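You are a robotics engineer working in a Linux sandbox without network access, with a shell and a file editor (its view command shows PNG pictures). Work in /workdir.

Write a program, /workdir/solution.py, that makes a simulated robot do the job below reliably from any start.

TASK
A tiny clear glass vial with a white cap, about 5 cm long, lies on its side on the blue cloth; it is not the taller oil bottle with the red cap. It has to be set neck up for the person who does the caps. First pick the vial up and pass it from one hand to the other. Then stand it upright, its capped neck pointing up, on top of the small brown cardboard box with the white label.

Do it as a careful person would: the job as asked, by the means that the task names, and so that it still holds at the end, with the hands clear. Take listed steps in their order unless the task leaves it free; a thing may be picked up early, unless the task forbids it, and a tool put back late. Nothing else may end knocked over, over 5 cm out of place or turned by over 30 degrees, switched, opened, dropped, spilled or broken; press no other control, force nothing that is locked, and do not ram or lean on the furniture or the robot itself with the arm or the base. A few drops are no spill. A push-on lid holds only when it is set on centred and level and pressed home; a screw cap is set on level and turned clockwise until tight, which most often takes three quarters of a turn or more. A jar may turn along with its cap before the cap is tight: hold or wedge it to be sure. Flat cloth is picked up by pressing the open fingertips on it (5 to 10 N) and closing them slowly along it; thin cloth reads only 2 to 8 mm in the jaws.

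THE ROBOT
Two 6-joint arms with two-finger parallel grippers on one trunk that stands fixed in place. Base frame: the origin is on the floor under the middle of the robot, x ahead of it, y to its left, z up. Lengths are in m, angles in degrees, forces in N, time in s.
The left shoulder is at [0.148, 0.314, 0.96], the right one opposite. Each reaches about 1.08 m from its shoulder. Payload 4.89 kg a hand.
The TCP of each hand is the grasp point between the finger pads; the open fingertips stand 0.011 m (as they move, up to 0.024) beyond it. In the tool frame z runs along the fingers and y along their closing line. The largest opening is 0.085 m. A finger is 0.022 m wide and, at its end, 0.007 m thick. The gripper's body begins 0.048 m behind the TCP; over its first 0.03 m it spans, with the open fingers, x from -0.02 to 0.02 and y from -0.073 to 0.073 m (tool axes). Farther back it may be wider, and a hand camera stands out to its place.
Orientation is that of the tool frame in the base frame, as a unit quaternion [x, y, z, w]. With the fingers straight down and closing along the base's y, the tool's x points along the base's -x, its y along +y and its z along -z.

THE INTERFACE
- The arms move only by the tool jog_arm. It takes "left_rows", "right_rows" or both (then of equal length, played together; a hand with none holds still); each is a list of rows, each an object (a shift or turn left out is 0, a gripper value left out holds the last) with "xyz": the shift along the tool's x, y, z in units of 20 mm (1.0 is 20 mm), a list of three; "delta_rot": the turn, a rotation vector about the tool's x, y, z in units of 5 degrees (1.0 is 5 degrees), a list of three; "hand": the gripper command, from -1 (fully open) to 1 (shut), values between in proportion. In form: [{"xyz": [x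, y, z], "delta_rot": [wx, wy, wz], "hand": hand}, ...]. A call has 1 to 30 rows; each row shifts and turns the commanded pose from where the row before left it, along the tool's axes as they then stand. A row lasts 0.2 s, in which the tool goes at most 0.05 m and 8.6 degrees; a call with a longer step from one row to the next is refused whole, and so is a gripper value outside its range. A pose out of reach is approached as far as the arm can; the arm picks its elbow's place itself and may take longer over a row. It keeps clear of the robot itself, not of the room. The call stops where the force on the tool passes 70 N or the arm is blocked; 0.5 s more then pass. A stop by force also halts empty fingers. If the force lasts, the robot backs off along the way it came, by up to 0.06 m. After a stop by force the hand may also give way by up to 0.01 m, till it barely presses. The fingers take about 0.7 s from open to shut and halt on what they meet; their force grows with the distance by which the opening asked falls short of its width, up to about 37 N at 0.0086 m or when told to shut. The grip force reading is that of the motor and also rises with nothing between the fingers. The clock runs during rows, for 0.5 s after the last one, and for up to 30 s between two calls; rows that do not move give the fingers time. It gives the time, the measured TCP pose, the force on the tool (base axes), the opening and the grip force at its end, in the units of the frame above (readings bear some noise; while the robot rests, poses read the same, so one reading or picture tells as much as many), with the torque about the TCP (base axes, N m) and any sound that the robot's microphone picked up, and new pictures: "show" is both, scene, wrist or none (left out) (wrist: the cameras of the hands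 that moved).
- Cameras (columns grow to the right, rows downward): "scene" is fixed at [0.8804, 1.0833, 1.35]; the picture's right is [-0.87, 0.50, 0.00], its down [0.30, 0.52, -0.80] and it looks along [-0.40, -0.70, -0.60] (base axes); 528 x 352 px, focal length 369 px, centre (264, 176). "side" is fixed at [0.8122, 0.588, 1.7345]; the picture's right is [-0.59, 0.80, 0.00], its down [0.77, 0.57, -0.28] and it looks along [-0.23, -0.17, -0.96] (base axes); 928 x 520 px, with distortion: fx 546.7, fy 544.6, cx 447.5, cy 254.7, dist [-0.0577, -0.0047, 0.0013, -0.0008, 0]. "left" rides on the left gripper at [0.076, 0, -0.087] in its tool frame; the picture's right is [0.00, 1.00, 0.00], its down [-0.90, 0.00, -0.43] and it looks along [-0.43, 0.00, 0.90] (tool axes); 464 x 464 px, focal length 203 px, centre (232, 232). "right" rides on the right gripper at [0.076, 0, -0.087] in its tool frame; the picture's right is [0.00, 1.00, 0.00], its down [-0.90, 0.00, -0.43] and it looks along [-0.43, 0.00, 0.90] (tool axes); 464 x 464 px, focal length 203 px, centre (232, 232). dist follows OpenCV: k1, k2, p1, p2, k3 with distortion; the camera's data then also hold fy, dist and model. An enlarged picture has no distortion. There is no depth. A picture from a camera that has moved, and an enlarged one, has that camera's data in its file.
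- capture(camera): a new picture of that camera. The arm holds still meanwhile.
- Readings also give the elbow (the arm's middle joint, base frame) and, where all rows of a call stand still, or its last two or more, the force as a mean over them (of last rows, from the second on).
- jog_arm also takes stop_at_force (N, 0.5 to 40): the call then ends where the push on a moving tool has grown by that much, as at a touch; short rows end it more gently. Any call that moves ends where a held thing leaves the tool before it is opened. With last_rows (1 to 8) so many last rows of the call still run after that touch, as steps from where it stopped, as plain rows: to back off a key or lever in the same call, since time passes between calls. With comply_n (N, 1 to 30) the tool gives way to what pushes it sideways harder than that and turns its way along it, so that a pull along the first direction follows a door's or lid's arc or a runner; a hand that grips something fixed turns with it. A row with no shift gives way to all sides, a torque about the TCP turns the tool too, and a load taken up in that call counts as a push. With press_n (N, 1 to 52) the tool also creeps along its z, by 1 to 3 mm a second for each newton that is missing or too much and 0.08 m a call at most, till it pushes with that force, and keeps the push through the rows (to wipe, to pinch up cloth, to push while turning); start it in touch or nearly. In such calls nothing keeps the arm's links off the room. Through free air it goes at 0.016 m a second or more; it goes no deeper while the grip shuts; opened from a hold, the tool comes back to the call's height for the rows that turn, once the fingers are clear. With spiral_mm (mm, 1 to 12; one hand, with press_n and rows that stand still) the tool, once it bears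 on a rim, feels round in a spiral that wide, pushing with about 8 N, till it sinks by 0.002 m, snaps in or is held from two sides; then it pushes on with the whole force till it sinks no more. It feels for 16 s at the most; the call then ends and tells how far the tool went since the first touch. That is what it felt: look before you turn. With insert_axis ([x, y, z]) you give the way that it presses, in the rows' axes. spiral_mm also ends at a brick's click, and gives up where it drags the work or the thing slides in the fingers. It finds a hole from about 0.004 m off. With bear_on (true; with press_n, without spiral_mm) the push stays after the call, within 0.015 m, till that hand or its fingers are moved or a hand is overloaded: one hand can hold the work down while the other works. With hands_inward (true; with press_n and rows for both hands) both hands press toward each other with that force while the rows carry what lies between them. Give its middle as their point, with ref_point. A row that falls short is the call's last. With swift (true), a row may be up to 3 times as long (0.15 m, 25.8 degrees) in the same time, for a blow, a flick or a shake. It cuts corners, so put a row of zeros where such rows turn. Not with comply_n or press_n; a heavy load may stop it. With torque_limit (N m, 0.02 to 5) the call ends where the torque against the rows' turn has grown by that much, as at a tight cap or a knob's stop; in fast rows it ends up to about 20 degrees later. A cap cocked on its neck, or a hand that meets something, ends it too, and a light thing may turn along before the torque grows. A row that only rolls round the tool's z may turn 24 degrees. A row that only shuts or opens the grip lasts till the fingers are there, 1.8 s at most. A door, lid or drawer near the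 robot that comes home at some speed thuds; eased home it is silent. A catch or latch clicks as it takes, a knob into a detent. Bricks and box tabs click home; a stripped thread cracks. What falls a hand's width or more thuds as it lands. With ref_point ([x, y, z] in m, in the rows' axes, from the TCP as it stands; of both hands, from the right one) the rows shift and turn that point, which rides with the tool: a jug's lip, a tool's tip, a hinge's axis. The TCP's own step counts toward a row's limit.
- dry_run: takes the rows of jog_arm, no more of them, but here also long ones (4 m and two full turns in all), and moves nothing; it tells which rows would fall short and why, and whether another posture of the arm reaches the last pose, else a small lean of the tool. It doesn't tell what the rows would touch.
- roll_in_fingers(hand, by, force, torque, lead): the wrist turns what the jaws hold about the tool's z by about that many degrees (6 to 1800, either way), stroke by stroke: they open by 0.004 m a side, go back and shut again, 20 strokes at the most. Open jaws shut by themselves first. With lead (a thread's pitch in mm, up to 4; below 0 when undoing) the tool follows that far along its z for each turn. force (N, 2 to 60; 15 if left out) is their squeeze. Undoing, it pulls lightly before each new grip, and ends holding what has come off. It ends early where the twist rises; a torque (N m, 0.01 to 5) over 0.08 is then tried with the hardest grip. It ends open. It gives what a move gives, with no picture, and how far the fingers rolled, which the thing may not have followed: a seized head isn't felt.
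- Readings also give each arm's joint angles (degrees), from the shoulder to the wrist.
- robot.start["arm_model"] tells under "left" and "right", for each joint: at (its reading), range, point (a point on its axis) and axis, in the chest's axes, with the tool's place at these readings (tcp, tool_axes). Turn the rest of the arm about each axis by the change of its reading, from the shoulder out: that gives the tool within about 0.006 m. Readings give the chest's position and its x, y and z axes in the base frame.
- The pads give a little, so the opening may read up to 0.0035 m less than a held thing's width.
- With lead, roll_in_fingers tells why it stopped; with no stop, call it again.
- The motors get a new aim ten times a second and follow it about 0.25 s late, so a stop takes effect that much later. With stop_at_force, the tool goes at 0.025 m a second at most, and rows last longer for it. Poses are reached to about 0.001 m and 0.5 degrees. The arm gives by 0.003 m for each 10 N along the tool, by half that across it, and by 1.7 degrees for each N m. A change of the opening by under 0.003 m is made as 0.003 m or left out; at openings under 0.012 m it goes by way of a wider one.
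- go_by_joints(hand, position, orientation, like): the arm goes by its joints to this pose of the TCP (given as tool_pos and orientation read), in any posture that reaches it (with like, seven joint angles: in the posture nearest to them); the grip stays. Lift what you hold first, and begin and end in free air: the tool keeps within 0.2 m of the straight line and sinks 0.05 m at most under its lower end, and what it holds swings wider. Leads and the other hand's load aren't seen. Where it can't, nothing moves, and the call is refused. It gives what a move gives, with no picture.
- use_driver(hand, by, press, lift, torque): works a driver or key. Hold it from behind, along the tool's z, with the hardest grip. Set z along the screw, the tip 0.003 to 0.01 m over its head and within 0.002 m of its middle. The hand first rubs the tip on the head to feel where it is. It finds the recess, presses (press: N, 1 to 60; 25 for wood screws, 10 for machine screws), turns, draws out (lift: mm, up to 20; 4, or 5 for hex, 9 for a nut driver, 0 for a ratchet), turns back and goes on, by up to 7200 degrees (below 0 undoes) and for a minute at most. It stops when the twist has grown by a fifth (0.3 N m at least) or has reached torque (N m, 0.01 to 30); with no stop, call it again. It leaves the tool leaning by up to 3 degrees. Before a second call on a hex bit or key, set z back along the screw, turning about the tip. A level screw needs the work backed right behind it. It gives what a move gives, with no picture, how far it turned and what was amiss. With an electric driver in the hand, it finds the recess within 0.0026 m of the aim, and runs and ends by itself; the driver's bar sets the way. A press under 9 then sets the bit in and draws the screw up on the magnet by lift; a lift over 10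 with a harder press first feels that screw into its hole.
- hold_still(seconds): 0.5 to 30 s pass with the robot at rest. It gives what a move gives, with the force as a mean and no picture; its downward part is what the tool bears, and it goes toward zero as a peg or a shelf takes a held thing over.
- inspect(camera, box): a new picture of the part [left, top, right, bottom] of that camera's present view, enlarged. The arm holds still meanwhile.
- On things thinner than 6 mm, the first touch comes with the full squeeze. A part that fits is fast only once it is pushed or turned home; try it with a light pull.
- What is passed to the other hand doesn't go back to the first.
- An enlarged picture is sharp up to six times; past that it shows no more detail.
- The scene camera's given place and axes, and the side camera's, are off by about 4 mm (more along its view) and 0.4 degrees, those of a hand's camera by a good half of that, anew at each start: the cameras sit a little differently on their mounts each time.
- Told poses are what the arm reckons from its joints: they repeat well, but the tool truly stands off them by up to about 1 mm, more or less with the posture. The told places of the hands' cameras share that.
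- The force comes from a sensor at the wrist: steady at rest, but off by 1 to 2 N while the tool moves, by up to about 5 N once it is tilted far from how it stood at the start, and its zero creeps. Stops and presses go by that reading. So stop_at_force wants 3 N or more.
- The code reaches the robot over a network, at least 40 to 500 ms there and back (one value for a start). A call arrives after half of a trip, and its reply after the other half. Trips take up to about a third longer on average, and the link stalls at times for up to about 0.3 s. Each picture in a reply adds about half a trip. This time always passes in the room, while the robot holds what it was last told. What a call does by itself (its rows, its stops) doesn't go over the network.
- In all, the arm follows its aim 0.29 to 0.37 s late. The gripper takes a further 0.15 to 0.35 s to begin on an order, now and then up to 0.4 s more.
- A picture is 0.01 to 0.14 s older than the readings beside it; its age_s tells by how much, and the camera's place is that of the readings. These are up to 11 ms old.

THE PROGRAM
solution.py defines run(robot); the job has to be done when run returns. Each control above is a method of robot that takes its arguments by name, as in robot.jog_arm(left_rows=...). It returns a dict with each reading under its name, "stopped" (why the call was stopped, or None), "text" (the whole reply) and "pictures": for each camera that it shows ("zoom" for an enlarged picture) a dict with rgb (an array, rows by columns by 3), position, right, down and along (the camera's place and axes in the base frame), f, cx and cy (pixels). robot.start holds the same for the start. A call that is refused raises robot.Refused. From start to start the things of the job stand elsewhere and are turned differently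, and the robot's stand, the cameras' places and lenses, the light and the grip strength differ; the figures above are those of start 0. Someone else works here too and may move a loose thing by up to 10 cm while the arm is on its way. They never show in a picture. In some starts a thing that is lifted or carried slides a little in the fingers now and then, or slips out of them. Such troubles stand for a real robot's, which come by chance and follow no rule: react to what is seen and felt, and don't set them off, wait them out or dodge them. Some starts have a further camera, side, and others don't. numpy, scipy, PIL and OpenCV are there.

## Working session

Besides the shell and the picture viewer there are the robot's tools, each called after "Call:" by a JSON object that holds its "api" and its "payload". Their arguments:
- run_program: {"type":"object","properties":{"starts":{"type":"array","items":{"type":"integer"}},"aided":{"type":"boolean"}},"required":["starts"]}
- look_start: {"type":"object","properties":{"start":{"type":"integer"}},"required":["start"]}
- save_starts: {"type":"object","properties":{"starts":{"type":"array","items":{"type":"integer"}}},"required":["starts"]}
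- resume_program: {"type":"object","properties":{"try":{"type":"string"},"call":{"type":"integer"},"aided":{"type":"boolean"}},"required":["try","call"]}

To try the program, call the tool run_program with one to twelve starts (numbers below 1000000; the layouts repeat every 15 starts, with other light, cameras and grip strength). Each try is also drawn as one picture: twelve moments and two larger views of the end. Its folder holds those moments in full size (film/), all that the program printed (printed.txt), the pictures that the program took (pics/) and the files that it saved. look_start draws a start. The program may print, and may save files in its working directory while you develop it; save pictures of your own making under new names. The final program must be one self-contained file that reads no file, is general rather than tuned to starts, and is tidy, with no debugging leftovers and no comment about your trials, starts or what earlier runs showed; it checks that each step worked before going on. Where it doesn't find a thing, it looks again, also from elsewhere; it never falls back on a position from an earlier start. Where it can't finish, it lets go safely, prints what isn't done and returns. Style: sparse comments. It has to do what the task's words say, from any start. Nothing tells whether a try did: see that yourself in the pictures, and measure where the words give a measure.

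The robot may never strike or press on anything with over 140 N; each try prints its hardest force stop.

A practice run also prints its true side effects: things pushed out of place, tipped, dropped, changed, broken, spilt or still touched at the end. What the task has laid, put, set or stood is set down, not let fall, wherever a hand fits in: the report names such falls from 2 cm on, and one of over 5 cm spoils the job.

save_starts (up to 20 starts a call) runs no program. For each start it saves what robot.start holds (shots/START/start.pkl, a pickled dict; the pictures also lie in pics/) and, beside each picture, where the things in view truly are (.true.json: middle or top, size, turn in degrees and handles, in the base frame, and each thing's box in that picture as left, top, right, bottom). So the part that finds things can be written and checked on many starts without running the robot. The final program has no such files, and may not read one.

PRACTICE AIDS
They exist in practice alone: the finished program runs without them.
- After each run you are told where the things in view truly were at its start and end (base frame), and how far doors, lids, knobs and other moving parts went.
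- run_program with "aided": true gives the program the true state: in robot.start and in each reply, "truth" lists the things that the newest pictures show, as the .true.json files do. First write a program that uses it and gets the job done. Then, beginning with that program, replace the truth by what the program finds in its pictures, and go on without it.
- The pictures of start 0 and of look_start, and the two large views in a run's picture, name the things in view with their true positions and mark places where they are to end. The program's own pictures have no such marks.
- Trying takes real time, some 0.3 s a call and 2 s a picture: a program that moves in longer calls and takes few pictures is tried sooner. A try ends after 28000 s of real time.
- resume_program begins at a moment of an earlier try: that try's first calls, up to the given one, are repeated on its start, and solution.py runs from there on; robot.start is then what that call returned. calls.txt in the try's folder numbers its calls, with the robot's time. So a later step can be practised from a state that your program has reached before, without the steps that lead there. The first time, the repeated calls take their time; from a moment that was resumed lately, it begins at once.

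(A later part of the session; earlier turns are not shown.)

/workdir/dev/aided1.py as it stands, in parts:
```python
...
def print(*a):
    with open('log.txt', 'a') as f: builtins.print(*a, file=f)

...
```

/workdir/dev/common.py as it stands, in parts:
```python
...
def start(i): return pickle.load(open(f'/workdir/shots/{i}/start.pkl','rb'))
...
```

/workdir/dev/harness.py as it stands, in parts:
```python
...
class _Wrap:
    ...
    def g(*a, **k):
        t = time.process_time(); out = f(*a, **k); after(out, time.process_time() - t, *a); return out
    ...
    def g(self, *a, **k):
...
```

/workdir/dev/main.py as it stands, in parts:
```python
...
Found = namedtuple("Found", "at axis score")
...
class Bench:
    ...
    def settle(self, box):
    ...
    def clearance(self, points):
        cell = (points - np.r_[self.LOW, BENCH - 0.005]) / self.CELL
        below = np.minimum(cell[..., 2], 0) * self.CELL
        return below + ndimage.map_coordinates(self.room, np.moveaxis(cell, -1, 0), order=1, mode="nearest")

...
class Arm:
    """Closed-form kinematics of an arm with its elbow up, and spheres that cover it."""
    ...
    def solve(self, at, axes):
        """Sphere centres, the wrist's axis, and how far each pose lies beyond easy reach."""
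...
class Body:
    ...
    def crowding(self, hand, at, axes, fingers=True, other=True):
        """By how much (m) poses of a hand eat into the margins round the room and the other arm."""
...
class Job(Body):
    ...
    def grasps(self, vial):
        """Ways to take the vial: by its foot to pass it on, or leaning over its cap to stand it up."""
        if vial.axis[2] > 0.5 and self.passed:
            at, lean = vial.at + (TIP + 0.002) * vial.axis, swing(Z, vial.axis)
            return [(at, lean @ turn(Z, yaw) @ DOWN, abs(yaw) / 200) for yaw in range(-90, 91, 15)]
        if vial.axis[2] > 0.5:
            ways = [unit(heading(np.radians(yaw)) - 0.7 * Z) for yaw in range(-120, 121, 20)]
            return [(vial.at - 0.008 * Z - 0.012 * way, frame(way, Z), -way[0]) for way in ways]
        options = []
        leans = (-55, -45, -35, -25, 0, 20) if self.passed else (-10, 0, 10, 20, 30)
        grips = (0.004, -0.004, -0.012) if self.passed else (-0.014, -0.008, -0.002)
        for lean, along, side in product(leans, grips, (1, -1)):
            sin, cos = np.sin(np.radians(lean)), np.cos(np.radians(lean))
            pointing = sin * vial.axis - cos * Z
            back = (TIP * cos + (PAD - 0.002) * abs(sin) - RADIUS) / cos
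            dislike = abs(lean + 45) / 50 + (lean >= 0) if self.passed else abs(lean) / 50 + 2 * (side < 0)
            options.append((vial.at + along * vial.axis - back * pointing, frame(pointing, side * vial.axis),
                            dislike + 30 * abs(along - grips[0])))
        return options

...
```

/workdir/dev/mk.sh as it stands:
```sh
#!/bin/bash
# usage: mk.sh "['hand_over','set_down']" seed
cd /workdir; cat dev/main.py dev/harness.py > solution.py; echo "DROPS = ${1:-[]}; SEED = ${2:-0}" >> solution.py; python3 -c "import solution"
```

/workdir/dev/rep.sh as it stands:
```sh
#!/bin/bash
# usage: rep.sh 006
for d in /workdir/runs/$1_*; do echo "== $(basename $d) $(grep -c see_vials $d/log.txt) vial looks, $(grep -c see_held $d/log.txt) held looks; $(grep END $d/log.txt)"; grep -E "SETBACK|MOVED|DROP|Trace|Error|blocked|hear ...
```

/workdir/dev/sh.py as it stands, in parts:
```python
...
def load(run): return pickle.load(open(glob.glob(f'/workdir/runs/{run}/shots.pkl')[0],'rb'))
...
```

```bash
cd /workdir; cat dev/sh.py | head -40; python3 dev/sh.py /tmp/a.png 3 460 014_start50:1 014_start50:2 014_start50:3 014_start49:1 014_start49:2 014_start49:3 2>&1 | tail -3; grep -E "jog|pick_up|hand_over" runs/014_start50/log.txt | head -24 | cut -c1-150
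```

```text
# usage: sh.py out.png cols size run:idx[,idx] ...
import sys
from common import *
from main import *
def load(run): return pickle.load(open(glob.glob(f'/workdir/runs/{run}/shots.pkl')[0],'rb'))
def dec(p): return dict(p,rgb=cv2.imdecode(p['rgb'],1))
def draw(s,size=464):
    out=[]
    for p in s['pics']:
        v=View(dec(p)); k=size/v.size[0]; im=cv2.resize(v.picture['rgb'],None,fx=k,fy=k,interpolation=cv2.INTER_CUBIC)
        if s['kind']=='vial': F=[(o[0],o[1]) for o in s['out']]
        elif s['kind']=='held': F=[(s['at']+s['axes']@s['out'][0],s['axes']@s['out'][1])]
        else: F=[]
        for n,(a,d) in enumerate(F[:6 if s['kind']=='vial' and s['high'][1]-s['low'][1]>0.2 else 1]):
            for u in v.project(vial_outline(v.eye,a[None],d[None])[0][0])*k: cv2.circle(im,(int(u[0]),int(u[1])),1 if n==0 else 0,(255,0,0) if n==0 else (255,255,0),-1)
        if s['kind']=='box' and s['out']:
            for u in v.project(rectangle(s['out'][0][None],s['out'][1][None],BOX_HALF)[0][0])*k: cv2.circle(im,(int(u[0]),int(u[1])),1,(255,0,0),-1)
        out.append(im)
    return out
if __name__=='__main__':
    ims=[];L=[];size=int(sys.argv[3])
    for a in sys.argv[4:]:
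        run,idx=a.split(':'); D=load(run)
        for i in idx.split(','):
            if i=='h':
                ims.append(cv2.applyColorMap(np.uint8(D['heights']/0.15*255),cv2.COLORMAP_VIRIDIS)[...,::-1]);L.append(run)
            else:
                d=draw(D['shots'][int(i)],size); ims+=d; L+=[run+':'+i]*len(d)
    sheet(ims,int(sys.argv[2]),size,size,sys.argv[1],L)
    jog right 5 t 2.8 [0.5896, -0.0506, 1.0297] w 0.0852 F [0.3, -0.1, 0.0] el [0.1941, -0.3561] None 
    jog left 9 t 6.5 [0.59, 0.3795, 1.0298] w 0.0852 F [-0.2, 1.0, -0.8] el [0.0991, 0.4201] None 
    jog left 9 t 10.4 [0.6931, 0.6002, 0.9591] w 0.0852 F [0.7, 0.2, -0.3] el [0.223, 0.4982] None 
pick_up left edge 0.404 vial ([0.671, 0.726, 0.768], [-1.0, -0.09, 0.0])
    jog left 1 t 13.4 [0.6931, 0.6, 0.9593] w 0.0325 F [0.8, 0.1, -0.3] el [0.223, 0.4972] None 
    jog left 7 t 15.9 [0.6737, 0.726, 0.8429] w 0.0325 F [0.0, -0.3, 0.4] el [0.2599, 0.567] None 
    jog left 2 t 17.9 [0.6723, 0.7262, 0.8332] w 0.0325 F [-0.1, 0.2, 0.6] el [0.263, 0.569] None 
    jog left 10 t 20.7 [0.6722, 0.7267, 0.7898] w 0.0325 F [0.0, 0.6, 0.4] el [0.2802, 0.5821] None 
    jog left 7 t 22.7 [0.6724, 0.7271, 0.7835] w 0.0325 F [-0.2, 0.2, 1.2] el [0.2822, 0.5841] STOP stopped in row 7 (left hand): the force on the too
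    jog left 2 t 24.0 [0.6724, 0.7269, 0.7855] w 0.0325 F [-0.3, 0.4, 0.2] el [0.2818, 0.583] None 
    jog left 1 t 25.6 [0.6724, 0.7269, 0.7855] w 0.0148 F [-0.1, -0.2, 0.4] el [0.2818, 0.583] None 
    jog left 6 t 27.6 [0.672, 0.7266, 0.825] w 0.0148 F [-0.8, 0.7, -0.1] el [0.2658, 0.5712] None 
hand_over  edge 0.404 vial ([0.671, 0.726, 0.808], [-1.0, -0.09, 0.0])
    jog left 22 t 34.0 [0.5634, 0.4139, 0.8257] w 0.0148 F [-3.1, -0.8, 1.0] el [0.2111, 0.5091] None 
    jog right 1 t 35.9 [0.5895, -0.0502, 1.0296] w 0.0325 F [0.3, 0.0, 0.0] el [0.1949, -0.355] None 
    jog right 12 t 39.1 [0.5631, 0.3034, 0.9118] w 0.0325 F [1.1, -2.8, 0.7] el [0.309, -0.2209] None 
    jog right 4 t 40.7 [0.5632, 0.332, 0.8828] w 0.0325 F [1.0, -2.8, 0.9] el [0.321, -0.199] None 
    jog right 3 t 43.8 [0.562, 0.3491, 0.865] w 0.0325 F [0.4, -2.9, 0.6] el [0.3261, -0.185] None 
    jog right 9 t 46.4 [0.5624, 0.3742, 0.8404] w 0.0325 F [0.7, -2.5, 1.0] el [0.3341, -0.167] None 
    jog right 1 t 47.8 [0.5624, 0.3742, 0.8405] w 0.0168 F [1.3, -2.2, 1.4] el [0.3341, -0.167] None 
    jog left 1 t 49.5 [0.5633, 0.4138, 0.8256] w 0.032 F [-2.3, -1.6, 1.4] el [0.2111, 0.5091] None 
    jog left 8 t 51.9 [0.5643, 0.4706, 0.8535] w 0.032 F [-2.0, -1.8, 1.3] el [0.1959, 0.5171] None 
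    jog right 9 t 56.4 [0.5091, 0.2307, 0.8965] w 0.0168 F [0.1, 0.3, 0.5] el [0.268, -0.1969] None 
    jog left 5 t 58.8 [0.5092, 0.3814, 0.8717] w 0.032 F [-0.8, -1.9, 0.6] el [0.1411, 0.4642] None 
```

View /tmp/a.png

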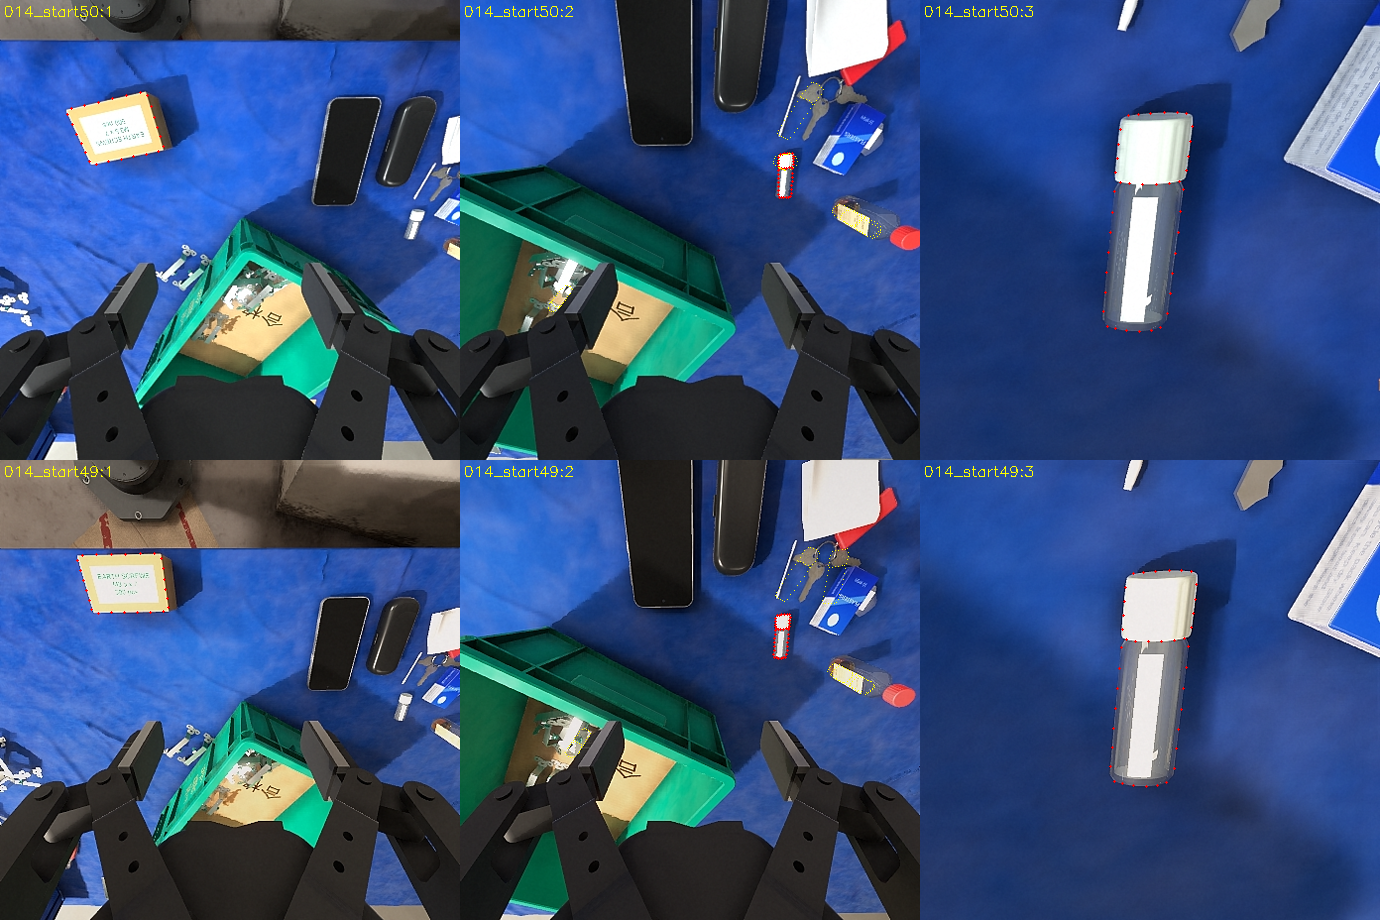

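```bash
cd /workdir/dev; cat > t9.py <<'E'
from sh import *
import types
for run,st in (('014_start50',5),('014_start47',2),('014_start52',7)):
    D=load(run)
    import glob
    S=pickle.load(open(f'/workdir/shots/{st}/start.pkl','rb'))
    j=Job(types.SimpleNamespace(start=S)); j.bench.heights=D['heights']; j.bench.edge=D['edge']; j.box=Found(*D['box']); j.bench.settle(j.box)
    v=[s for s in D['shots'] if s['kind']=='vial'][1]['out'][0]; j.vial=Found(*v)
    at,axes,dl=(np.array(p) for p in zip(*j.grasps(j.vial)))
    c=j.crowding('left',at,axes,fingers=False,other=False); c2=j.crowding('left',at+0.06*Z,axes,fingers=False,other=False)
    for k in np.argsort(dl)[:5]:
        cen=j.arms['left'].solve(at[k],axes[k])[0]; g=(j.bench.clearance(cen)-Arm.RADII)[4:]
        print(run,at[k].round(3),round(dl[k],2),c[k].round(4),c2[k].round(4),g.argmin()+4,cen[g.argmin()+4].round(3))
E
python3 t9.py
```

```text
014_start50 [0.685 0.727 0.783] 0.0 0.0084 0.0084 7 [0.681 0.769 0.853]
014_start50 [0.679 0.726 0.783] 0.18 0.0051 0.005 5 [0.675 0.768 0.828]
014_start50 [0.687 0.727 0.785] 0.2 0.0134 0.0126 7 [0.696 0.77  0.854]
014_start50 [0.682 0.727 0.785] 0.2 0.0125 0.0023 8 [0.586 0.718 0.869]
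014_start50 [0.673 0.726 0.783] 0.36 0.0019 0.0014 5 [0.669 0.768 0.828]
014_start47 [0.786 0.725 0.783] 0.0 0.0069 0.0014 5 [0.782 0.767 0.828]
014_start47 [0.78  0.724 0.783] 0.18 0.004 0.0003 5 [0.776 0.766 0.828]
014_start47 [0.789 0.725 0.784] 0.2 0.0116 0.0057 7 [0.797 0.768 0.853]
014_start47 [0.783 0.725 0.784] 0.2 0.0082 0.0189 8 [0.687 0.716 0.869]
014_start47 [0.774 0.724 0.783] 0.36 0.0009 0.004 5 [0.77  0.766 0.828]
014_start52 [0.685 0.727 0.783] 0.0 0.0087 0.0066 5 [0.681 0.769 0.828]
014_start52 [0.679 0.727 0.783] 0.18 0.0054 0.0034 5 [0.675 0.768 0.828]
014_start52 [0.687 0.727 0.784] 0.2 0.0138 0.0104 7 [0.696 0.77  0.853]
014_start52 [0.682 0.727 0.784] 0.2 0.0028 0.0006 5 [0.67  0.768 0.829]
014_start52 [0.673 0.726 0.783] 0.36 0.0022 0.0 5 [0.669 0.768 0.828]
```

```bash
cd /workdir; sed -i 's/dislike + 30 \* abs(along - grips\[0\])/dislike + 130 * abs(along - grips[0])/' dev/main.py; grep -n "130 \*" dev/main.py; dev/mk.sh "['set_down']" 3
```

```text
716:                            dislike + 130 * abs(along - grips[0])))
```

Call:
{"api": "run_program", "payload": {"starts": [53,54,55,56], "aided": true}}

```text
start 53: the program ran to its end; ended at 83 s after 70 calls; force stops 0; side effects: none; picture: runs/015_start53/film.png
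truly, at the start (base frame, m): small glass vial middle [0.671, 0.726, 0.768], turned 95.0 degrees; sealed box of earth screws middle [0.448, 0.197, 0.785], turned -121.0 degrees; glasses case lid middle [0.531, 0.65, 0.783], turned to -0.0 degrees (shut 0.0, open 115.0); phone middle [0.549, 0.564, 0.764], turned -89.0 degrees; glasses case middle [0.531, 0.65, 0.767], turned -90.0 degrees; steel bracket middle [0.8, -0.121, 0.781], turned -157.0 degrees; steel bracket middle [0.807, -0.147, 0.802], turned -140.0 degrees; steel bracket middle [0.782, -0.162, 0.774], turned -50.0 degrees; cotton swab middle [0.589, 0.718, 0.762], turned 170.0 degrees; padlock key middle [0.575, 0.738, 0.761], turned to 0.0 degrees (shut -35.0, open 35.0); folded tissue middle [0.516, 0.762, 0.766], its own corners [[0.476, 0.789, 0.76], [0.475, 0.787, 0.761], [0.475, 0.785, 0.761], [0.479, 0.79, 0.762]], 27% lying open; steel bracket middle [0.745, 0.446, 0.816], turned -44.0 degrees; white vial cap middle [0.649, 0.724, 0.768], turned 95.0 degrees; key bunch middle [0.572, 0.762, 0.763], turned -90.0 degrees; steel bracket middle [0.819, -0.161, 0.78], turned -176.0 degrees; door key middle [0.602, 0.752, 0.761], turned to -0.0 degrees (shut -35.0, open 35.0)
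truly, at the end (base frame, m): small glass vial middle [0.447, 0.199, 0.836], turned 154.0 degrees; sealed box of earth screws middle [0.448, 0.197, 0.785], turned -121.0 degrees; white vial cap middle [0.447, 0.199, 0.858], turned 154.0 degrees; phone middle [0.549, 0.564, 0.764], turned -89.0 degrees; steel bracket middle [0.745, 0.446, 0.816], turned -44.0 degrees; glasses case lid middle [0.531, 0.65, 0.783], turned to -0.0 degrees (shut 0.0, open 115.0); glasses case middle [0.531, 0.65, 0.767], turned -90.0 degrees; steel bracket middle [0.775, 0.409, 0.808], turned -74.0 degrees; steel bracket middle [0.762, 0.264, 0.77], turned -45.0 degrees; steel bracket middle [0.763, 0.473, 0.813], turned -31.0 degrees; steel bracket middle [0.786, 0.3, 0.77], turned 136.0 degrees; steel bracket middle [0.777, 0.447, 0.787], turned -41.0 degrees; steel bracket middle [0.789, 0.436, 0.819], turned -34.0 degrees; steel bracket middle [0.792, 0.423, 0.794], turned -36.0 degrees; steel bracket middle [0.8, 0.391, 0.795], turned -28.0 degrees; steel bracket middle [0.816, 0.432, 0.806], turned -25.0 degrees
truly, parts that move: glasses case lid turns from 0 (shut) to 115 (open) degrees: -0 at the start, -0 to -0 on the way, -0 at the end; padlock key turns from -35 (shut) to 35 (open) degrees: 0 at the start, 0 to 0 on the way, 0 at the end; door key turns from -35 (shut) to 35 (open) degrees: -0 at the start, -0 to -0 on the way, -0 at the end; locker key turns from -35 (shut) to 35 (open) degrees: -0 at the start, -0 to -0 on the way, -0 at the end; red key fob turns from -35 (shut) to 35 (open) degrees: 0 at the start, 0 to 0 on the way, 0 at the end; phone volume key slides from 0 (shut) to 1 (open) mm: -0 at the start, -0 to -0 on the way, -0 at the end
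Done: the vial was passed from hand to hand and stands cap up on the box.

start 54: the program ran to its end; ended at 126 s after 97 calls; force stops 0; side effects: none; picture: runs/015_start54/film.png
truly, at the start (base frame, m): small glass vial middle [0.671, 0.726, 0.768], turned 95.0 degrees; sealed box of earth screws middle [0.489, 0.007, 0.785], turned -31.0 degrees; phone middle [0.549, 0.564, 0.764], turned -90.0 degrees; glasses case lid middle [0.532, 0.65, 0.783], turned to -0.0 degrees (shut 0.0, open 115.0); glasses case middle [0.532, 0.65, 0.767], turned -91.0 degrees; steel bracket middle [0.762, 0.264, 0.77], turned -45.0 degrees
truly, at the end (base frame, m): small glass vial middle [0.488, 0.007, 0.836], turned 158.0 degrees; sealed box of earth screws middle [0.489, 0.007, 0.785], turned -31.0 degrees; white vial cap middle [0.488, 0.007, 0.858], turned 158.0 degrees; steel bracket middle [0.762, 0.264, 0.77], turned -45.0 degrees; steel bracket middle [0.787, 0.3, 0.77], turned 136.0 degrees; steel bracket middle [0.775, 0.409, 0.808], turned -74.0 degrees; steel bracket middle [0.745, 0.446, 0.816], turned -44.0 degrees; steel bracket middle [0.8, 0.391, 0.795], turned -28.0 degrees; steel bracket middle [0.8, -0.122, 0.781], turned -157.0 degrees; steel bracket middle [0.792, 0.423, 0.794], turned -36.0 degrees; steel bracket middle [0.807, -0.148, 0.802], turned -140.0 degrees; steel bracket middle [0.782, -0.162, 0.774], turned -50.0 degrees; steel bracket middle [0.789, 0.436, 0.819], turned -34.0 degrees; steel bracket middle [0.777, 0.447, 0.787], turned -41.0 degrees; steel bracket middle [0.763, 0.473, 0.813], turned -31.0 degrees; phone middle [0.549, 0.564, 0.764], turned -90.0 degrees
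truly, parts that move: glasses case lid turns from 0 (shut) to 115 (open) degrees: -0 at the start, -0 to -0 on the way, -0 at the end; door key turns from -35 (shut) to 35 (open) degrees: -0 at the start, -0 to -0 on the way, -0 at the end; padlock key turns from -35 (shut) to 35 (open) degrees: 0 at the start, 0 to 0 on the way, 0 at the end; locker key turns from -35 (shut) to 35 (open) degrees: -0 at the start, -0 to -0 on the way, -0 at the end; red key fob turns from -35 (shut) to 35 (open) degrees: 0 at the start, 0 to 0 on the way, 0 at the end; phone power key slides from 0 (shut) to 1 (open) mm: -0 at the start, -0 to -0 on the way, -0 at the end; phone volume key slides from 0 (shut) to 1 (open) mm: -0 at the start, -0 to -0 on the way, -0 at the end
Setback: the vial slipped out of the fingers.
Done: the vial was passed from hand to hand and stands cap up on the box.

start 55: the program ran to its end; ended at 163 s after 127 calls; force stops 0; side effects: none; picture: runs/015_start55/film.png
truly, at the start (base frame, m): small glass vial middle [0.721, 0.776, 0.768], turned 95.0 degrees; sealed box of earth screws middle [0.483, 0.251, 0.785], turned -104.0 degrees; phone middle [0.599, 0.614, 0.764], turned -90.0 degrees; glasses case lid middle [0.582, 0.7, 0.783], turned to -0.0 degrees (shut 0.0, open 115.0); glasses case middle [0.582, 0.7, 0.767], turned -91.0 degrees; steel bracket middle [0.795, 0.496, 0.816], turned -44.0 degrees; cotton swab middle [0.64, 0.768, 0.762], turned 170.0 degrees; steel bracket middle [0.813, 0.523, 0.813], turned -31.0 degrees; folded tissue middle [0.567, 0.811, 0.766], its own corners [[0.526, 0.839, 0.76], [0.525, 0.837, 0.761], [0.525, 0.835, 0.761], [0.529, 0.84, 0.762]], 27% lying open; padlock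 key middle [0.626, 0.788, 0.761], turned to 0.0 degrees (shut -35.0, open 35.0); steel bracket middle [0.825, 0.459, 0.808], turned -74.0 degrees; white vial cap middle [0.699, 0.774, 0.768], turned 95.0 degrees; steel bracket middle [0.839, 0.486, 0.819], turned -34.0 degrees; key bunch middle [0.622, 0.812, 0.763], turned -90.0 degrees; door key middle [0.652, 0.802, 0.761], turned to -0.0 degrees (shut -35.0, open 35.0); steel bracket middle [0.827, 0.497, 0.787], turned -41.0 degrees
truly, at the end (base frame, m): small glass vial middle [0.584, 0.321, 0.786], turned 154.0 degrees; sealed box of earth screws middle [0.483, 0.251, 0.785], turned -104.0 degrees; white vial cap middle [0.584, 0.321, 0.808], turned 154.0 degrees; phone volume key middle [0.644, 0.576, 0.765], slid to -0.0 (shut 0.0, open 0.001); steel bracket middle [0.795, 0.496, 0.816], turned -44.0 degrees; phone middle [0.599, 0.614, 0.764], turned -90.0 degrees; steel bracket middle [0.812, 0.314, 0.77], turned -45.0 degrees; steel bracket middle [0.825, 0.459, 0.808], turned -74.0 degrees; steel bracket middle [0.813, 0.523, 0.813], turned -31.0 degrees; steel bracket middle [0.839, 0.486, 0.819], turned -34.0 degrees; steel bracket middle [0.837, 0.35, 0.77], turned 136.0 degrees; steel bracket middle [0.827, 0.497, 0.787], turned -41.0 degrees; steel bracket middle [0.842, 0.473, 0.794], turned -36.0 degrees; steel bracket middle [0.85, 0.441, 0.795], turned -28.0 degrees; glasses case lid middle [0.582, 0.7, 0.783], turned to -0.0 degrees (shut 0.0, open 115.0); steel bracket middle [0.866, 0.482, 0.806], turned -25.0 degrees
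truly, parts that move: glasses case lid turns from 0 (shut) to 115 (open) degrees: -0 at the start, -0 to -0 on the way, -0 at the end; padlock key turns from -35 (shut) to 35 (open) degrees: 0 at the start, 0 to 0 on the way, 0 at the end; door key turns from -35 (shut) to 35 (open) degrees: -0 at the start, -0 to -0 on the way, -0 at the end; locker key turns from -35 (shut) to 35 (open) degrees: -0 at the start, -0 to -0 on the way, -0 at the end; red key fob turns from -35 (shut) to 35 (open) degrees: 0 at the start, 0 to 0 on the way, 0 at the end; phone volume key slides from 0 (shut) to 1 (open) mm: -0 at the start, -0 to -0 on the way, -0 at the end
Setback: the vial slipped out of the fingers.
Setback: there is no clear way for the right arm.
Setback: there is no clear way for the right arm.
Setback: there is no clear way for the right arm.
Setback: there is no clear way for the right arm.
Setback: there is no clear way for the right arm.
Setback: the right hand cannot get at the vial.
Setback: there is no clear way for the right arm.
Setback: there is no clear way for the right arm.
Setback: there is no clear way for the right arm.
Not done: standing the vial on the box.

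start 56: the program ran to its end; ended at 174 s after 97 calls; force stops 0; side effects: none; picture: runs/015_start56/film.png
truly, at the start (base frame, m): small glass vial middle [0.721, 0.776, 0.768], turned 95.0 degrees; sealed box of earth screws middle [0.528, 0.207, 0.785], turned 136.0 degrees; phone middle [0.599, 0.614, 0.764], turned -89.0 degrees; glasses case lid middle [0.581, 0.7, 0.783], turned to -0.0 degrees (shut 0.0, open 115.0); glasses case middle [0.581, 0.7, 0.767], turned -90.0 degrees; steel bracket middle [0.85, -0.071, 0.781], turned -157.0 degrees; steel bracket middle [0.832, -0.112, 0.774], turned -50.0 degrees; steel bracket middle [0.857, -0.097, 0.802], turned -140.0 degrees; steel bracket middle [0.795, 0.496, 0.816], turned -44.0 degrees; steel bracket middle [0.869, -0.111, 0.78], turned -176.0 degrees; cotton swab middle [0.639, 0.768, 0.762], turned 170.0 degrees; folded tissue middle [0.566, 0.812, 0.766], its own corners [[0.526, 0.839, 0.76], [0.525, 0.837, 0.761], [0.525, 0.835, 0.761], [0.529, 0.84, 0.762]], 27% lying open; steel bracket middle [0.813, 0.523, 0.813], turned -31.0 degrees; padlock key middle [0.625, 0.788, 0.761], turned to 0.0 degrees (shut -35.0, open 35.0); steel bracket middle [0.884, -0.13, 0.793], turned -23.0 degrees; steel bracket middle [0.893, -0.087, 0.77], turned -107.0 degrees
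truly, at the end (base frame, m): small glass vial middle [0.528, 0.205, 0.836], turned -170.0 degrees; sealed box of earth screws middle [0.528, 0.207, 0.785], turned 136.0 degrees; white vial cap middle [0.528, 0.205, 0.858], turned -170.0 degrees; phone middle [0.599, 0.614, 0.764], turned -89.0 degrees; steel bracket middle [0.795, 0.496, 0.816], turned -44.0 degrees; steel bracket middle [0.812, 0.314, 0.77], turned -45.0 degrees; steel bracket middle [0.825, 0.459, 0.808], turned -74.0 degrees; steel bracket middle [0.836, 0.35, 0.77], turned 136.0 degrees; steel bracket middle [0.813, 0.523, 0.813], turned -31.0 degrees; steel bracket middle [0.827, 0.497, 0.787], turned -41.0 degrees; steel bracket middle [0.839, 0.486, 0.819], turned -34.0 degrees; steel bracket middle [0.85, 0.441, 0.795], turned -28.0 degrees; steel bracket middle [0.842, 0.473, 0.794], turned -36.0 degrees; glasses case lid middle [0.581, 0.7, 0.783], turned to -0.0 degrees (shut 0.0, open 115.0); glasses case middle [0.581, 0.7, 0.767], turned -90.0 degrees; steel bracket middle [0.866, 0.482, 0.806], turned -25.0 degrees
truly, parts that move: glasses case lid turns from 0 (shut) to 115 (open) degrees: -0 at the start, -0 to -0 on the way, -0 at the end; padlock key turns from -35 (shut) to 35 (open) degrees: 0 at the start, 0 to 0 on the way, 0 at the end; door key turns from -35 (shut) to 35 (open) degrees: -0 at the start, -0 to -0 on the way, -0 at the end; locker key turns from -35 (shut) to 35 (open) degrees: -0 at the start, -0 to -0 on the way, -0 at the end; red key fob turns from -35 (shut) to 35 (open) degrees: 0 at the start, 0 to 0 on the way, 0 at the end; phone volume key slides from 0 (shut) to 1 (open) mm: -0 at the start, -0 to -0 on the way, -0 at the end
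Setback: the vial slipped out of the fingers.
Setback: the hand met something beside the vial.
Done: the vial was passed from hand to hand and stands cap up on the box.
```

```bash
cd /workdir; dev/rep.sh 015
```

```text
== 015_start53 4 vial looks, 4 held looks; END ([-1.0, 2.0, 51.0], 0)
### DROP right [0.4493, 0.1957, 0.8834] (array([0.449, 0.196, 0.836]), array([0., 0., 1.]), 0)
== 015_start54 21 vial looks, 2 held looks; END ([-1.0, 0.0, 51.0], 0)
### DROP right [0.5138, 0.0955, 0.8673] (array([0.516, 0.102, 0.786]), array([0., 0., 1.]), 0)
SETBACK the vial slipped out of the fingers
== 015_start55 21 vial looks, 1 held looks; END ([101.0, 70.0, 1.0], 0)
### DROP right [0.5816, 0.3101, 0.8394] (array([0.583, 0.325, 0.787]), array([0.        , 0.1351132 , 0.99083017]), 8)
SETBACK the vial slipped out of the fingers
SETBACK there is no clear way for the right arm
SETBACK there is no clear way for the right arm
SETBACK there is no clear way for the right arm
SETBACK there is no clear way for the right arm
SETBACK there is no clear way for the right arm
SETBACK the right hand cannot get at the vial
SETBACK there is no clear way for the right arm
SETBACK there is no clear way for the right arm
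SETBACK there is no clear way for the right arm
== 015_start56 10 vial looks, 2 held looks; END ([0.0, -2.0, 51.0], 0)
### DROP right [0.5622, 0.2539, 0.8762] (array([0.593, 0.243, 0.768]), array([ 0.84465303, -0.53346507,  0.04445542]), 90)
SETBACK the vial slipped out of the fingers
SETBACK the hand met something beside the vial
```

```bash
cd /workdir; sed -n '/DROP/,$p' runs/015_start55/log.txt | cut -c1-170 | head -60; echo; sed -n '/DROP/,$p' runs/015_start54/log.txt | grep -v jog| cut -c1-170 | head -40;  echo; sed -n '/DROP/,$p' runs/015_start56/log.txt | cut -c1-170 | head -50; python3 dev/sh.py /tmp/a.png 3 460 015_start55:h,7,8
```

```text
### DROP right [0.5816, 0.3101, 0.8394] (array([0.583, 0.325, 0.787]), array([0.        , 0.1351132 , 0.99083017]), 8)
SETBACK the vial slipped out of the fingers
regroup  edge 0.454 vial ([0.583, 0.325, 0.787], [0.0, 0.14, 0.99])
    jog left 7 t 63.2 [0.6115, 0.4378, 0.9008] w 0.032 F [-1.8, 0.7, 0.4] el [0.203, 0.501] None 
    jog right 1 t 64.8 [0.582, 0.3101, 0.8412] w 0.0323 F [0.7, -0.6, 2.7] el [0.3217, -0.1891] None 
    jog right 7 t 67.1 [0.5816, 0.3099, 0.8987] w 0.032 F [1.0, -0.4, -0.4] el [0.3088, -0.2] None 
attempt  edge 0.454 vial ([0.584, 0.321, 0.786], [0.0, 0.0, 1.0])
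    jog right 1 t 68.9 [0.5816, 0.3099, 0.8987] w 0.0848 F [0.9, -0.4, -0.5] el [0.3088, -0.2] None 
find_vial right edge 0.454 vial ([0.584, 0.321, 0.786], [0.0, 0.0, 1.0])
    jog right 6 t 70.9 [0.5713, 0.2597, 0.9594] w 0.0848 F [0.1, 0.2, 0.1] el [0.3051, -0.1741] None 
  see_vials #8 1.0s wide [0.582, 0.3203, 0.7877] [0.02, 0.01, 1.0] 0.80 [0.64, 0.56, 0.55, 0.35, 0.25] ERR [-2.0, -0.7, 1.7]
  see_vials #9 0.2s zoom [0.5831, 0.3212, 0.7857] [-0.0, -0.0, 1.0] 0.97 [0.34, 0.32, 0.28] ERR [-0.9, 0.2, -0.3]
  see_box #10 0.2s [0.4827, 0.2506, 0.8104] [0.25, 0.97, 0.0] 0.82 ERR [-0.3, -0.4, 0.4]
pick_up right edge 0.454 vial ([0.584, 0.321, 0.786], [0.0, 0.0, 1.0])
    jog right 1 t 75.3 [0.5713, 0.2597, 0.9591] w 0.032 F [0.1, 0.3, -0.1] el [0.3051, -0.1741] None 
    jog left 23 t 81.6 [0.571, 0.4197, 1.0306] w 0.032 F [0.0, -0.7, -0.6] el [0.0789, 0.4179] None 
SETBACK there is no clear way for the right arm
regroup  edge 0.454 vial ([0.584, 0.321, 0.786], [0.0, 0.0, 1.0])
attempt  edge 0.454 vial ([0.584, 0.321, 0.786], [0.0, 0.0, 1.0])
    jog right 1 t 84.3 [0.5713, 0.2598, 0.9592] w 0.0851 F [0.0, 0.2, -0.1] el [0.3051, -0.1741] None 
find_vial right edge 0.454 vial ([0.584, 0.321, 0.786], [0.0, 0.0, 1.0])
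    jog left 2 t 85.5 [0.5703, 0.4207, 1.0294] w 0.032 F [0.3, -0.4, 0.2] el [0.0789, 0.4179] None 
    jog right 2 t 86.7 [0.562, 0.2596, 0.9602] w 0.0851 F [0.3, 0.3, 0.4] el [0.299, -0.1751] None 
  see_vials #11 0.8s wide [0.5828, 0.3215, 0.7867] [0.01, -0.01, 1.0] 0.80 [0.66, 0.53, 0.51, 0.47, 0.46] ERR [-1.2, 0.5, 0.7]
  see_vials #12 0.2s zoom [0.5829, 0.3215, 0.7861] [-0.0, -0.0, 1.0] 0.97 [0.34, 0.32, 0.26] ERR [-1.1, 0.5, 0.1]
  see_box #13 0.2s [0.4822, 0.2513, 0.8126] [0.25, 0.97, 0.0] 0.80 ERR [-0.8, 0.3, 2.6]
pick_up right edge 0.454 vial ([0.584, 0.321, 0.786], [0.0, 0.0, 1.0])
    jog right 1 t 90.5 [0.562, 0.2596, 0.9603] w 0.032 F [0.4, 0.3, 0.6] el [0.299, -0.1751] None 
    jog left 2 t 92.0 [0.5694, 0.4198, 1.0303] w 0.032 F [-0.5, -0.9, -0.1] el [0.0781, 0.4178] None 
SETBACK there is no clear way for the right arm
regroup  edge 0.454 vial ([0.584, 0.321, 0.786], [0.0, 0.0, 1.0])
attempt  edge 0.454 vial ([0.584, 0.321, 0.786], [0.0, 0.0, 1.0])
    jog right 1 t 94.2 [0.562, 0.2596, 0.9603] w 0.0851 F [0.3, -0.2, 0.7] el [0.299, -0.1751] None 
find_vial right edge 0.454 vial ([0.584, 0.321, 0.786], [0.0, 0.0, 1.0])
    jog left 2 t 95.5 [0.5704, 0.4205, 1.0298] w 0.032 F [0.8, 0.0, 0.2] el [0.0761, 0.417] None 
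    jog right 2 t 96.7 [0.5519, 0.2597, 0.9601] w 0.0851 F [-0.1, -0.3, 0.2] el [0.293, -0.177] None 
  see_vials #14 0.7s wide [0.5834, 0.3208, 0.7854] [0.02, 0.01, 1.0] 0.84 [0.61, 0.57, 0.53, 0.42, 0.38] ERR [-0.6, -0.2, -0.6]
  see_vials #15 0.2s zoom [0.5839, 0.3216, 0.7877] [-0.08, -0.04, 1.0] 0.90 [0.39, 0.24, 0.23] ERR [-0.1, 0.6, 1.7]
  see_box #16 0.2s [0.4825, 0.2509, 0.8116] [0.26, 0.97, 0.0] 0.84 ERR [-0.5, -0.1, 1.6]
pick_up right edge 0.454 vial ([0.584, 0.321, 0.786], [0.0, 0.0, 1.0])
    jog right 1 t 100.6 [0.5519, 0.2598, 0.9601] w 0.0323 F [0.2, -0.1, -0.1] el [0.2928, -0.178] None 
    jog left 2 t 102.2 [0.5702, 0.4202, 1.0302] w 0.032 F [0.5, -0.3, 0.0] el [0.0789, 0.4179] None 
SETBACK there is no clear way for the right arm
regroup  edge 0.454 vial ([0.584, 0.321, 0.786], [0.0, 0.0, 1.0])
attempt  edge 0.454 vial ([0.584, 0.321, 0.786], [0.0, 0.0, 1.0])
    jog right 1 t 104.6 [0.5519, 0.2598, 0.9601] w 0.0851 F [0.5, 0.0, 0.1] el [0.2928, -0.178] None 
find_vial right edge 0.454 vial ([0.584, 0.321, 0.786], [0.0, 0.0, 1.0])
    jog left 2 t 105.8 [0.5695, 0.4193, 1.0301] w 0.032 F [0.5, 0.2, -0.3] el [0.0781, 0.418] None 
    jog right 2 t 107.0 [0.5412, 0.2594, 0.9605] w 0.0851 F [0.2, 0.2, 0.4] el [0.2879, -0.1791] None 
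  see_vials #17 0.7s wide [0.5828, 0.3211, 0.7868] [0.01, 0.01, 1.0] 0.80 [0.55, 0.54, 0.48, 0.34, 0.31] ERR [-1.2, 0.1, 0.8]
  see_vials #18 0.2s zoom [0.5831, 0.3216, 0.7856] [-0.0, -0.01, 1.0] 0.98 [0.62, 0.42, 0.32] ERR [-0.9, 0.6, -0.4]
  see_box #19 0.2s [0.4824, 0.2511, 0.8122] [0.26, 0.97, 0.0] 0.79 ERR [-0.6, 0.1, 2.2]
pick_up right edge 0.454 vial ([0.584, 0.321, 0.786], [0.0, 0.0, 1.0])
    jog right 1 t 111.2 [0.5414, 0.2595, 0.9601] w 0.032 F [0.5, 0.3, 0.3] el [0.2879, -0.1791] None 
    jog left 2 t 112.7 [0.5702, 0.4204, 1.0299] w 0.032 F [0.4, 0.1, 0.2] el [0.0781, 0.418] None 
SETBACK there is no clear way for the right arm
regroup  edge 0.454 vial ([0.584, 0.321, 0.786], [0.0, 0.0, 1.0])
attempt  edge 0.454 vial ([0.584, 0.321, 0.786], [0.0, 0.0, 1.0])
    jog right 1 t 115.4 [0.5413, 0.2595, 0.9601] w 0.0851 F [0.5, 0.5, 0.5] el [0.2879, -0.1791] None 
find_vial right edge 0.454 vial ([0.584, 0.321, 0.786], [0.0, 0.0, 1.0])

### DROP right [0.5138, 0.0955, 0.8673] (array([0.516, 0.102, 0.786]), array([0., 0., 1.]), 0)
SETBACK the vial slipped out of the fingers
regroup  edge 0.402 vial ([0.516, 0.102, 0.786], [0.0, 0.0, 1.0])
attempt  edge 0.402 vial ([0.516, 0.102, 0.786], [0.0, 0.0, 1.0])
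find_vial right edge 0.402 vial ([0.516, 0.102, 0.786], [0.0, 0.0, 1.0])
  see_vials #10 1.1s wide [0.5168, 0.1004, 0.7869] [-0.06, 0.02, 1.0] 0.80 [0.5, 0.48, 0.48, 0.48, 0.37] ERR [0.8, -1.6, 0.9]
  see_vials #11 0.2s zoom [0.5181, 0.1026, 0.7891] [-0.11, -0.08, 0.99] 0.57 [0.33, 0.27, 0.24] ERR [2.1, 0.6, 3.1]
  see_vials #12 0.3s zoom [0.8, -0.3138, 0.7695] [-0.03, 1.0, 0.0] 0.36 [0.29, 0.28, 0.22] ERR [284.0, -415.8, -16.5]
  see_vials #13 0.3s zoom [0.4861, 0.017, 0.838] [-0.01, 0.28, 0.96] 0.40 [0.37, 0.37, 0.3] ERR [-29.9, -85.0, 52.0]
  see_vials #14 0.3s zoom [0.4868, 0.0153, 0.8347] [-0.03, 0.3, 0.95] 0.53 [0.47, 0.39, 0.26] ERR [-29.2, -86.7, 48.7]
  see_vials #15 0.2s zoom [0.4969, 0.0227, 0.8349] [0.02, 0.24, 0.97] 0.42 [0.34, 0.26, 0.23] ERR [-19.1, -79.3, 48.9]
  see_vials #16 0.3s zoom [0.499, 0.0173, 0.8177] [-0.87, 0.5, 0.0] 0.43 [0.39, 0.35, 0.28] ERR [-17.0, -84.7, 31.7]
  see_vials #17 1.9s wide [0.4943, 0.0078, 0.8331] [0.29, 0.01, 0.96] 0.75 [0.71, 0.62, 0.5, 0.43, 0.41] ERR [-21.7, -94.2, 47.1]
  see_vials #18 0.4s zoom [0.496, 0.0119, 0.829] [0.3, 0.01, 0.95] 0.61 [0.55, 0.48, 0.41] ERR [-20.0, -90.1, 43.0]
  see_vials #19 0.3s zoom [0.4765, 0.4539, 0.7874] [0.2, -0.24, 0.95] 0.46 [0.44, 0.31, 0.3] ERR [-39.5, 351.9, 1.4]
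  see_vials #20 0.3s zoom [0.6826, 1.0157, 0.786] [0.17, -0.09, 0.98] 0.52 [0.48, 0.47, 0.45] ERR [166.6, 913.7, -0.0]
  see_vials #21 0.4s zoom [0.5137, 0.024, 0.8366] [0.21, 0.02, 0.98] 0.69 [0.68, 0.53, 0.46] ERR [-2.3, -78.0, 50.6]
  see_vials #22 0.4s zoom [0.4907, 0.0177, 0.8377] [0.3, 0.0, 0.96] 0.57 [0.47, 0.39, 0.33] ERR [-25.3, -84.3, 51.7]
  see_vials #23 0.4s zoom [0.4937, 0.0251, 0.8361] [0.25, 0.02, 0.97] 0.63 [0.59, 0.51, 0.34] ERR [-22.3, -76.9, 50.1]
  see_vials #24 2.2s wide [0.5141, 0.1031, 0.7864] [-0.03, -0.09, 1.0] 0.71 [0.7, 0.65, 0.62, 0.55, 0.53] ERR [-1.9, 1.1, 0.4]
  see_vials #25 0.2s zoom [0.5152, 0.1051, 0.7857] [-0.0, -0.01, 1.0] 0.88 [0.66, 0.47, 0.37] ERR [-0.8, 3.1, -0.3]
  see_box #26 0.2s [0.4882, 0.0073, 0.8148] [-0.86, 0.51, 0.0] 0.83 ERR [-0.8, 0.3, 4.8]
pick_up right edge 0.402 vial ([0.516, 0.102, 0.786], [0.0, 0.0, 1.0])
  see_vials #27 0.2s zoom [0.5149, 0.1012, 0.7868] [-0.0, 0.0, 1.0] 0.97 [0.3, 0.28, 0.25] ERR [-1.1, -0.8, 0.8]
set_down  edge 0.402 vial ([0.515, 0.101, 0.826], [0.0, 0.0, 1.0])
  see_box #28 0.1s None ERR None
  see_box #29 0.1s [0.4881, 0.0066, 0.8099] [-0.86, 0.51, 0.0] 0.50 ERR [-0.9, -0.4, -0.1]
  see_box #30 0.2s [0.4871, 0.0068, 0.8109] [-0.85, 0.52, 0.0] 0.73 ERR [-1.9, -0.2, 0.9]
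  see_held #31 0.8s [0.0001, -0.0001, 0.025] [0.02, 0.01, -1.0] 0.75 ERR ([-1.2, -0.3, 1.8], 'tilt 1.3 true 1')
  see_box #32 0.2s [0.4872, 0.0063, 0.8108] [-0.86, 0.52, 0.0] 0.76 ERR [-1.8, -0.7, 0.8]
  see_vials #33 0.3s zoom [0.4862, 0.0048, 0.8358] [0.0, 0.01, 1.0] 0.93 [0.62, 0.55, 0.39] ERR [-1.8, -2.2, -0.2]
END ([-1.0, 0.0, 51.0], 0)

### DROP right [0.5622, 0.2539, 0.8762] (array([0.593, 0.243, 0.768]), array([ 0.84465303, -0.53346507,  0.04445542]), 90)
SETBACK the vial slipped out of the fingers
regroup  edge 0.452 vial ([0.593, 0.243, 0.768], [0.84, -0.53, 0.04])
    jog left 7 t 75.0 [0.6115, 0.4387, 0.9004] w 0.032 F [0.9, -1.7, -1.4] el [0.2029, 0.502] None 
    jog right 1 t 76.9 [0.5622, 0.2539, 0.8762] w 0.032 F [-0.1, 0.4, -0.3] el [0.2949, -0.202] None 
    jog right 4 t 78.7 [0.5621, 0.2542, 0.9002] w 0.032 F [-0.2, 0.1, -0.5] el [0.2911, -0.206] None 
attempt  edge 0.452 vial ([0.593, 0.243, 0.768], [0.84, -0.53, 0.04])
    jog right 1 t 80.8 [0.5621, 0.2542, 0.9002] w 0.0851 F [-0.2, 0.1, -0.3] el [0.2911, -0.206] None 
find_vial right edge 0.452 vial ([0.593, 0.243, 0.768], [0.84, -0.53, 0.04])
    jog right 4 t 82.6 [0.552, 0.2545, 0.9608] w 0.0851 F [0.4, -0.3, 0.0] el [0.291, -0.1811] None 
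  see_vials #7 0.7s wide [0.5996, 0.2408, 0.7564] [0.85, -0.52, 0.0] 0.73 [0.62, 0.54, 0.47, 0.46, 0.4] ERR [6.6, -2.2, -11.6]
  see_vials #8 0.2s zoom [0.5927, 0.2428, 0.7685] [0.86, -0.51, 0.0] 0.98 [0.63, 0.5, 0.45] ERR [-0.3, -0.2, 0.5]
  see_box #9 0.2s [0.5273, 0.2076, 0.8111] [-0.71, 0.7, 0.0] 0.90 ERR [-0.7, 0.6, 1.1]
pick_up right edge 0.452 vial ([0.593, 0.243, 0.768], [0.84, -0.53, 0.04])
    jog right 1 t 87.3 [0.552, 0.2544, 0.9597] w 0.0317 F [0.5, -0.3, -0.3] el [0.291, -0.1811] None 
    jog right 30 t 95.6 [0.6052, 0.2355, 0.8495] w 0.0317 F [-1.5, 1.3, -0.3] el [0.384, -0.203] None 
    jog right 1 t 96.8 [0.606, 0.235, 0.8446] w 0.0317 F [-1.1, 1.1, 0.3] el [0.3859, -0.203] None 
  see_vials #10 0.2s zoom [0.5937, 0.2418, 0.7668] [0.87, -0.5, 0.0] 0.93 [0.42, 0.41, 0.28] ERR [0.7, -1.2, -1.2]
    jog right 2 t 99.7 [0.6067, 0.2342, 0.8325] w 0.0317 F [-1.1, 1.0, -0.3] el [0.3871, -0.2039] None 
    jog right 10 t 102.7 [0.6069, 0.2339, 0.7898] w 0.0317 F [0.9, 0.5, 3.0] el [0.3921, -0.2009] None 
    jog right 7 t 104.0 [0.6067, 0.2334, 0.7896] w 0.0317 F [0.3, -0.1, 1.4] el [0.3921, -0.2009] STOP stopped in row 2 (right hand): the force on the tool changed by as 
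SETBACK the hand met something beside the vial
regroup  edge 0.452 vial ([0.593, 0.243, 0.768], [0.84, -0.53, 0.04])
    jog right 7 t 106.5 [0.6056, 0.2339, 0.8492] w 0.0317 F [-1.7, 0.9, -0.6] el [0.3849, -0.2049] None 
attempt  edge 0.452 vial ([0.593, 0.243, 0.768], [0.84, -0.53, 0.04])
    jog right 1 t 108.5 [0.6056, 0.2339, 0.8494] w 0.0848 F [-1.7, 0.6, -0.6] el [0.3849, -0.2049] None 
find_vial right edge 0.452 vial ([0.593, 0.243, 0.768], [0.84, -0.53, 0.04])
    jog right 30 t 116.2 [0.5955, 0.2347, 0.9576] w 0.0848 F [0.2, -0.2, -0.2] el [0.3131, -0.188] None 
    jog right 1 t 117.4 [0.5956, 0.2346, 0.96] w 0.0848 F [0.1, 0.0, -0.5] el [0.3122, -0.1869] None 
  see_vials #11 0.7s wide [0.6083, 0.2323, 0.7727] [-0.2, -0.06, 0.98] 0.69 [0.63, 0.56, 0.49, 0.46, 0.41] ERR [15.3, -10.7, 4.7]
  see_vials #12 0.2s zoom [0.5927, 0.2427, 0.7686] [0.86, -0.51, 0.0] 0.98 [0.54, 0.5, 0.5] ERR [-0.3, -0.3, 0.6]
  see_box #13 0.2s [0.5271, 0.2076, 0.8112] [-0.72, 0.7, 0.0] 0.88 ERR [-0.9, 0.6, 1.2]
pick_up right edge 0.452 vial ([0.593, 0.243, 0.768], [0.84, -0.53, 0.04])
    jog right 1 t 122.5 [0.5957, 0.2346, 0.9599] w 0.032 F [0.2, 0.1, -0.4] el [0.3122, -0.1869] None 
    jog right 30 t 130.7 [0.6061, 0.2349, 0.8491] w 0.032 F [-1.0, 0.9, -0.1] el [0.3833, -0.2041] None 
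    jog right 1 t 131.9 [0.6055, 0.2344, 0.8449] w 0.032 F [-0.9, 0.7, -0.1] el [0.386, -0.2041] None 
  see_vials #14 0.2s zoom [0.5951, 0.2412, 0.7679] [0.86, -0.51, 0.0] 0.93 [0.43, 0.36, 0.3] ERR [2.1, -1.8, -0.1]
    jog right 2 t 134.8 [0.608, 0.2329, 0.8338] w 0.032 F [-1.5, 1.0, -0.1] el [0.388, -0.2029] None 
    jog right 10 t 137.8 [0.6084, 0.2341, 0.7896] w 0.032 F [-1.4, 0.6, -0.3] el [0.393, -0.2] None 
    jog right 6 t 139.7 [0.6091, 0.2338, 0.7868] w 0.032 F [0.3, 0.7, 0.7] el [0.3939, -0.1989] STOP stopped in row 5 (right hand): the force on the tool changed by as mu
    jog right 2 t 141.1 [0.609, 0.2339, 0.7891] w 0.032 F [-0.7, 1.1, -0.9] el [0.3931, -0.1999] None 
    jog right 1 t 142.7 [0.609, 0.2339, 0.789] w 0.0173 F [-0.8, 1.1, -0.9] el [0.3931, -0.1999] None 
    jog right 6 t 145.0 [0.6089, 0.2338, 0.8293] w 0.0173 F [-1.5, 0.8, -0.5] el [0.3889, -0.2032] None 
set_down  edge 0.452 vial ([0.593, 0.243, 0.809], [0.87, -0.5, 0.0])
  see_box #15 0.2s [0.5301, 0.207, 0.8125] [-0.71, 0.7, 0.0] 0.87 ERR [2.1, 0.0, 2.5]
    jog right 20 t 151.4 [0.5087, 0.207, 0.8758] w 0.0173 F [-0.6, -0.1, -2.1] el [0.2281, -0.1491] None 
    jog left 5 t 154.1 [0.5297, 0.357, 0.8725] w 0.032 F [1.2, -1.6, -1.2] el [0.153, 0.464] None 
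  see_box #16 0.2s [0.5288, 0.2059, 0.8118] [-0.71, 0.7, 0.0] 0.86 ERR [0.8, -1.1, 1.8]
  see_held #17 0.8s [-0.0022, 0.0, 0.0274] [0.81, 0.0, -0.59] 0.82 ERR ([-0.1, -0.3, 1.2], 'tilt 0.9 true 0')
    jog right 3 t 159.7 [0.5076, 0.2066, 0.866] w 0.0173 F [-0.3, -1.0, -1.4] el [0.2299, -0.146] None 
```

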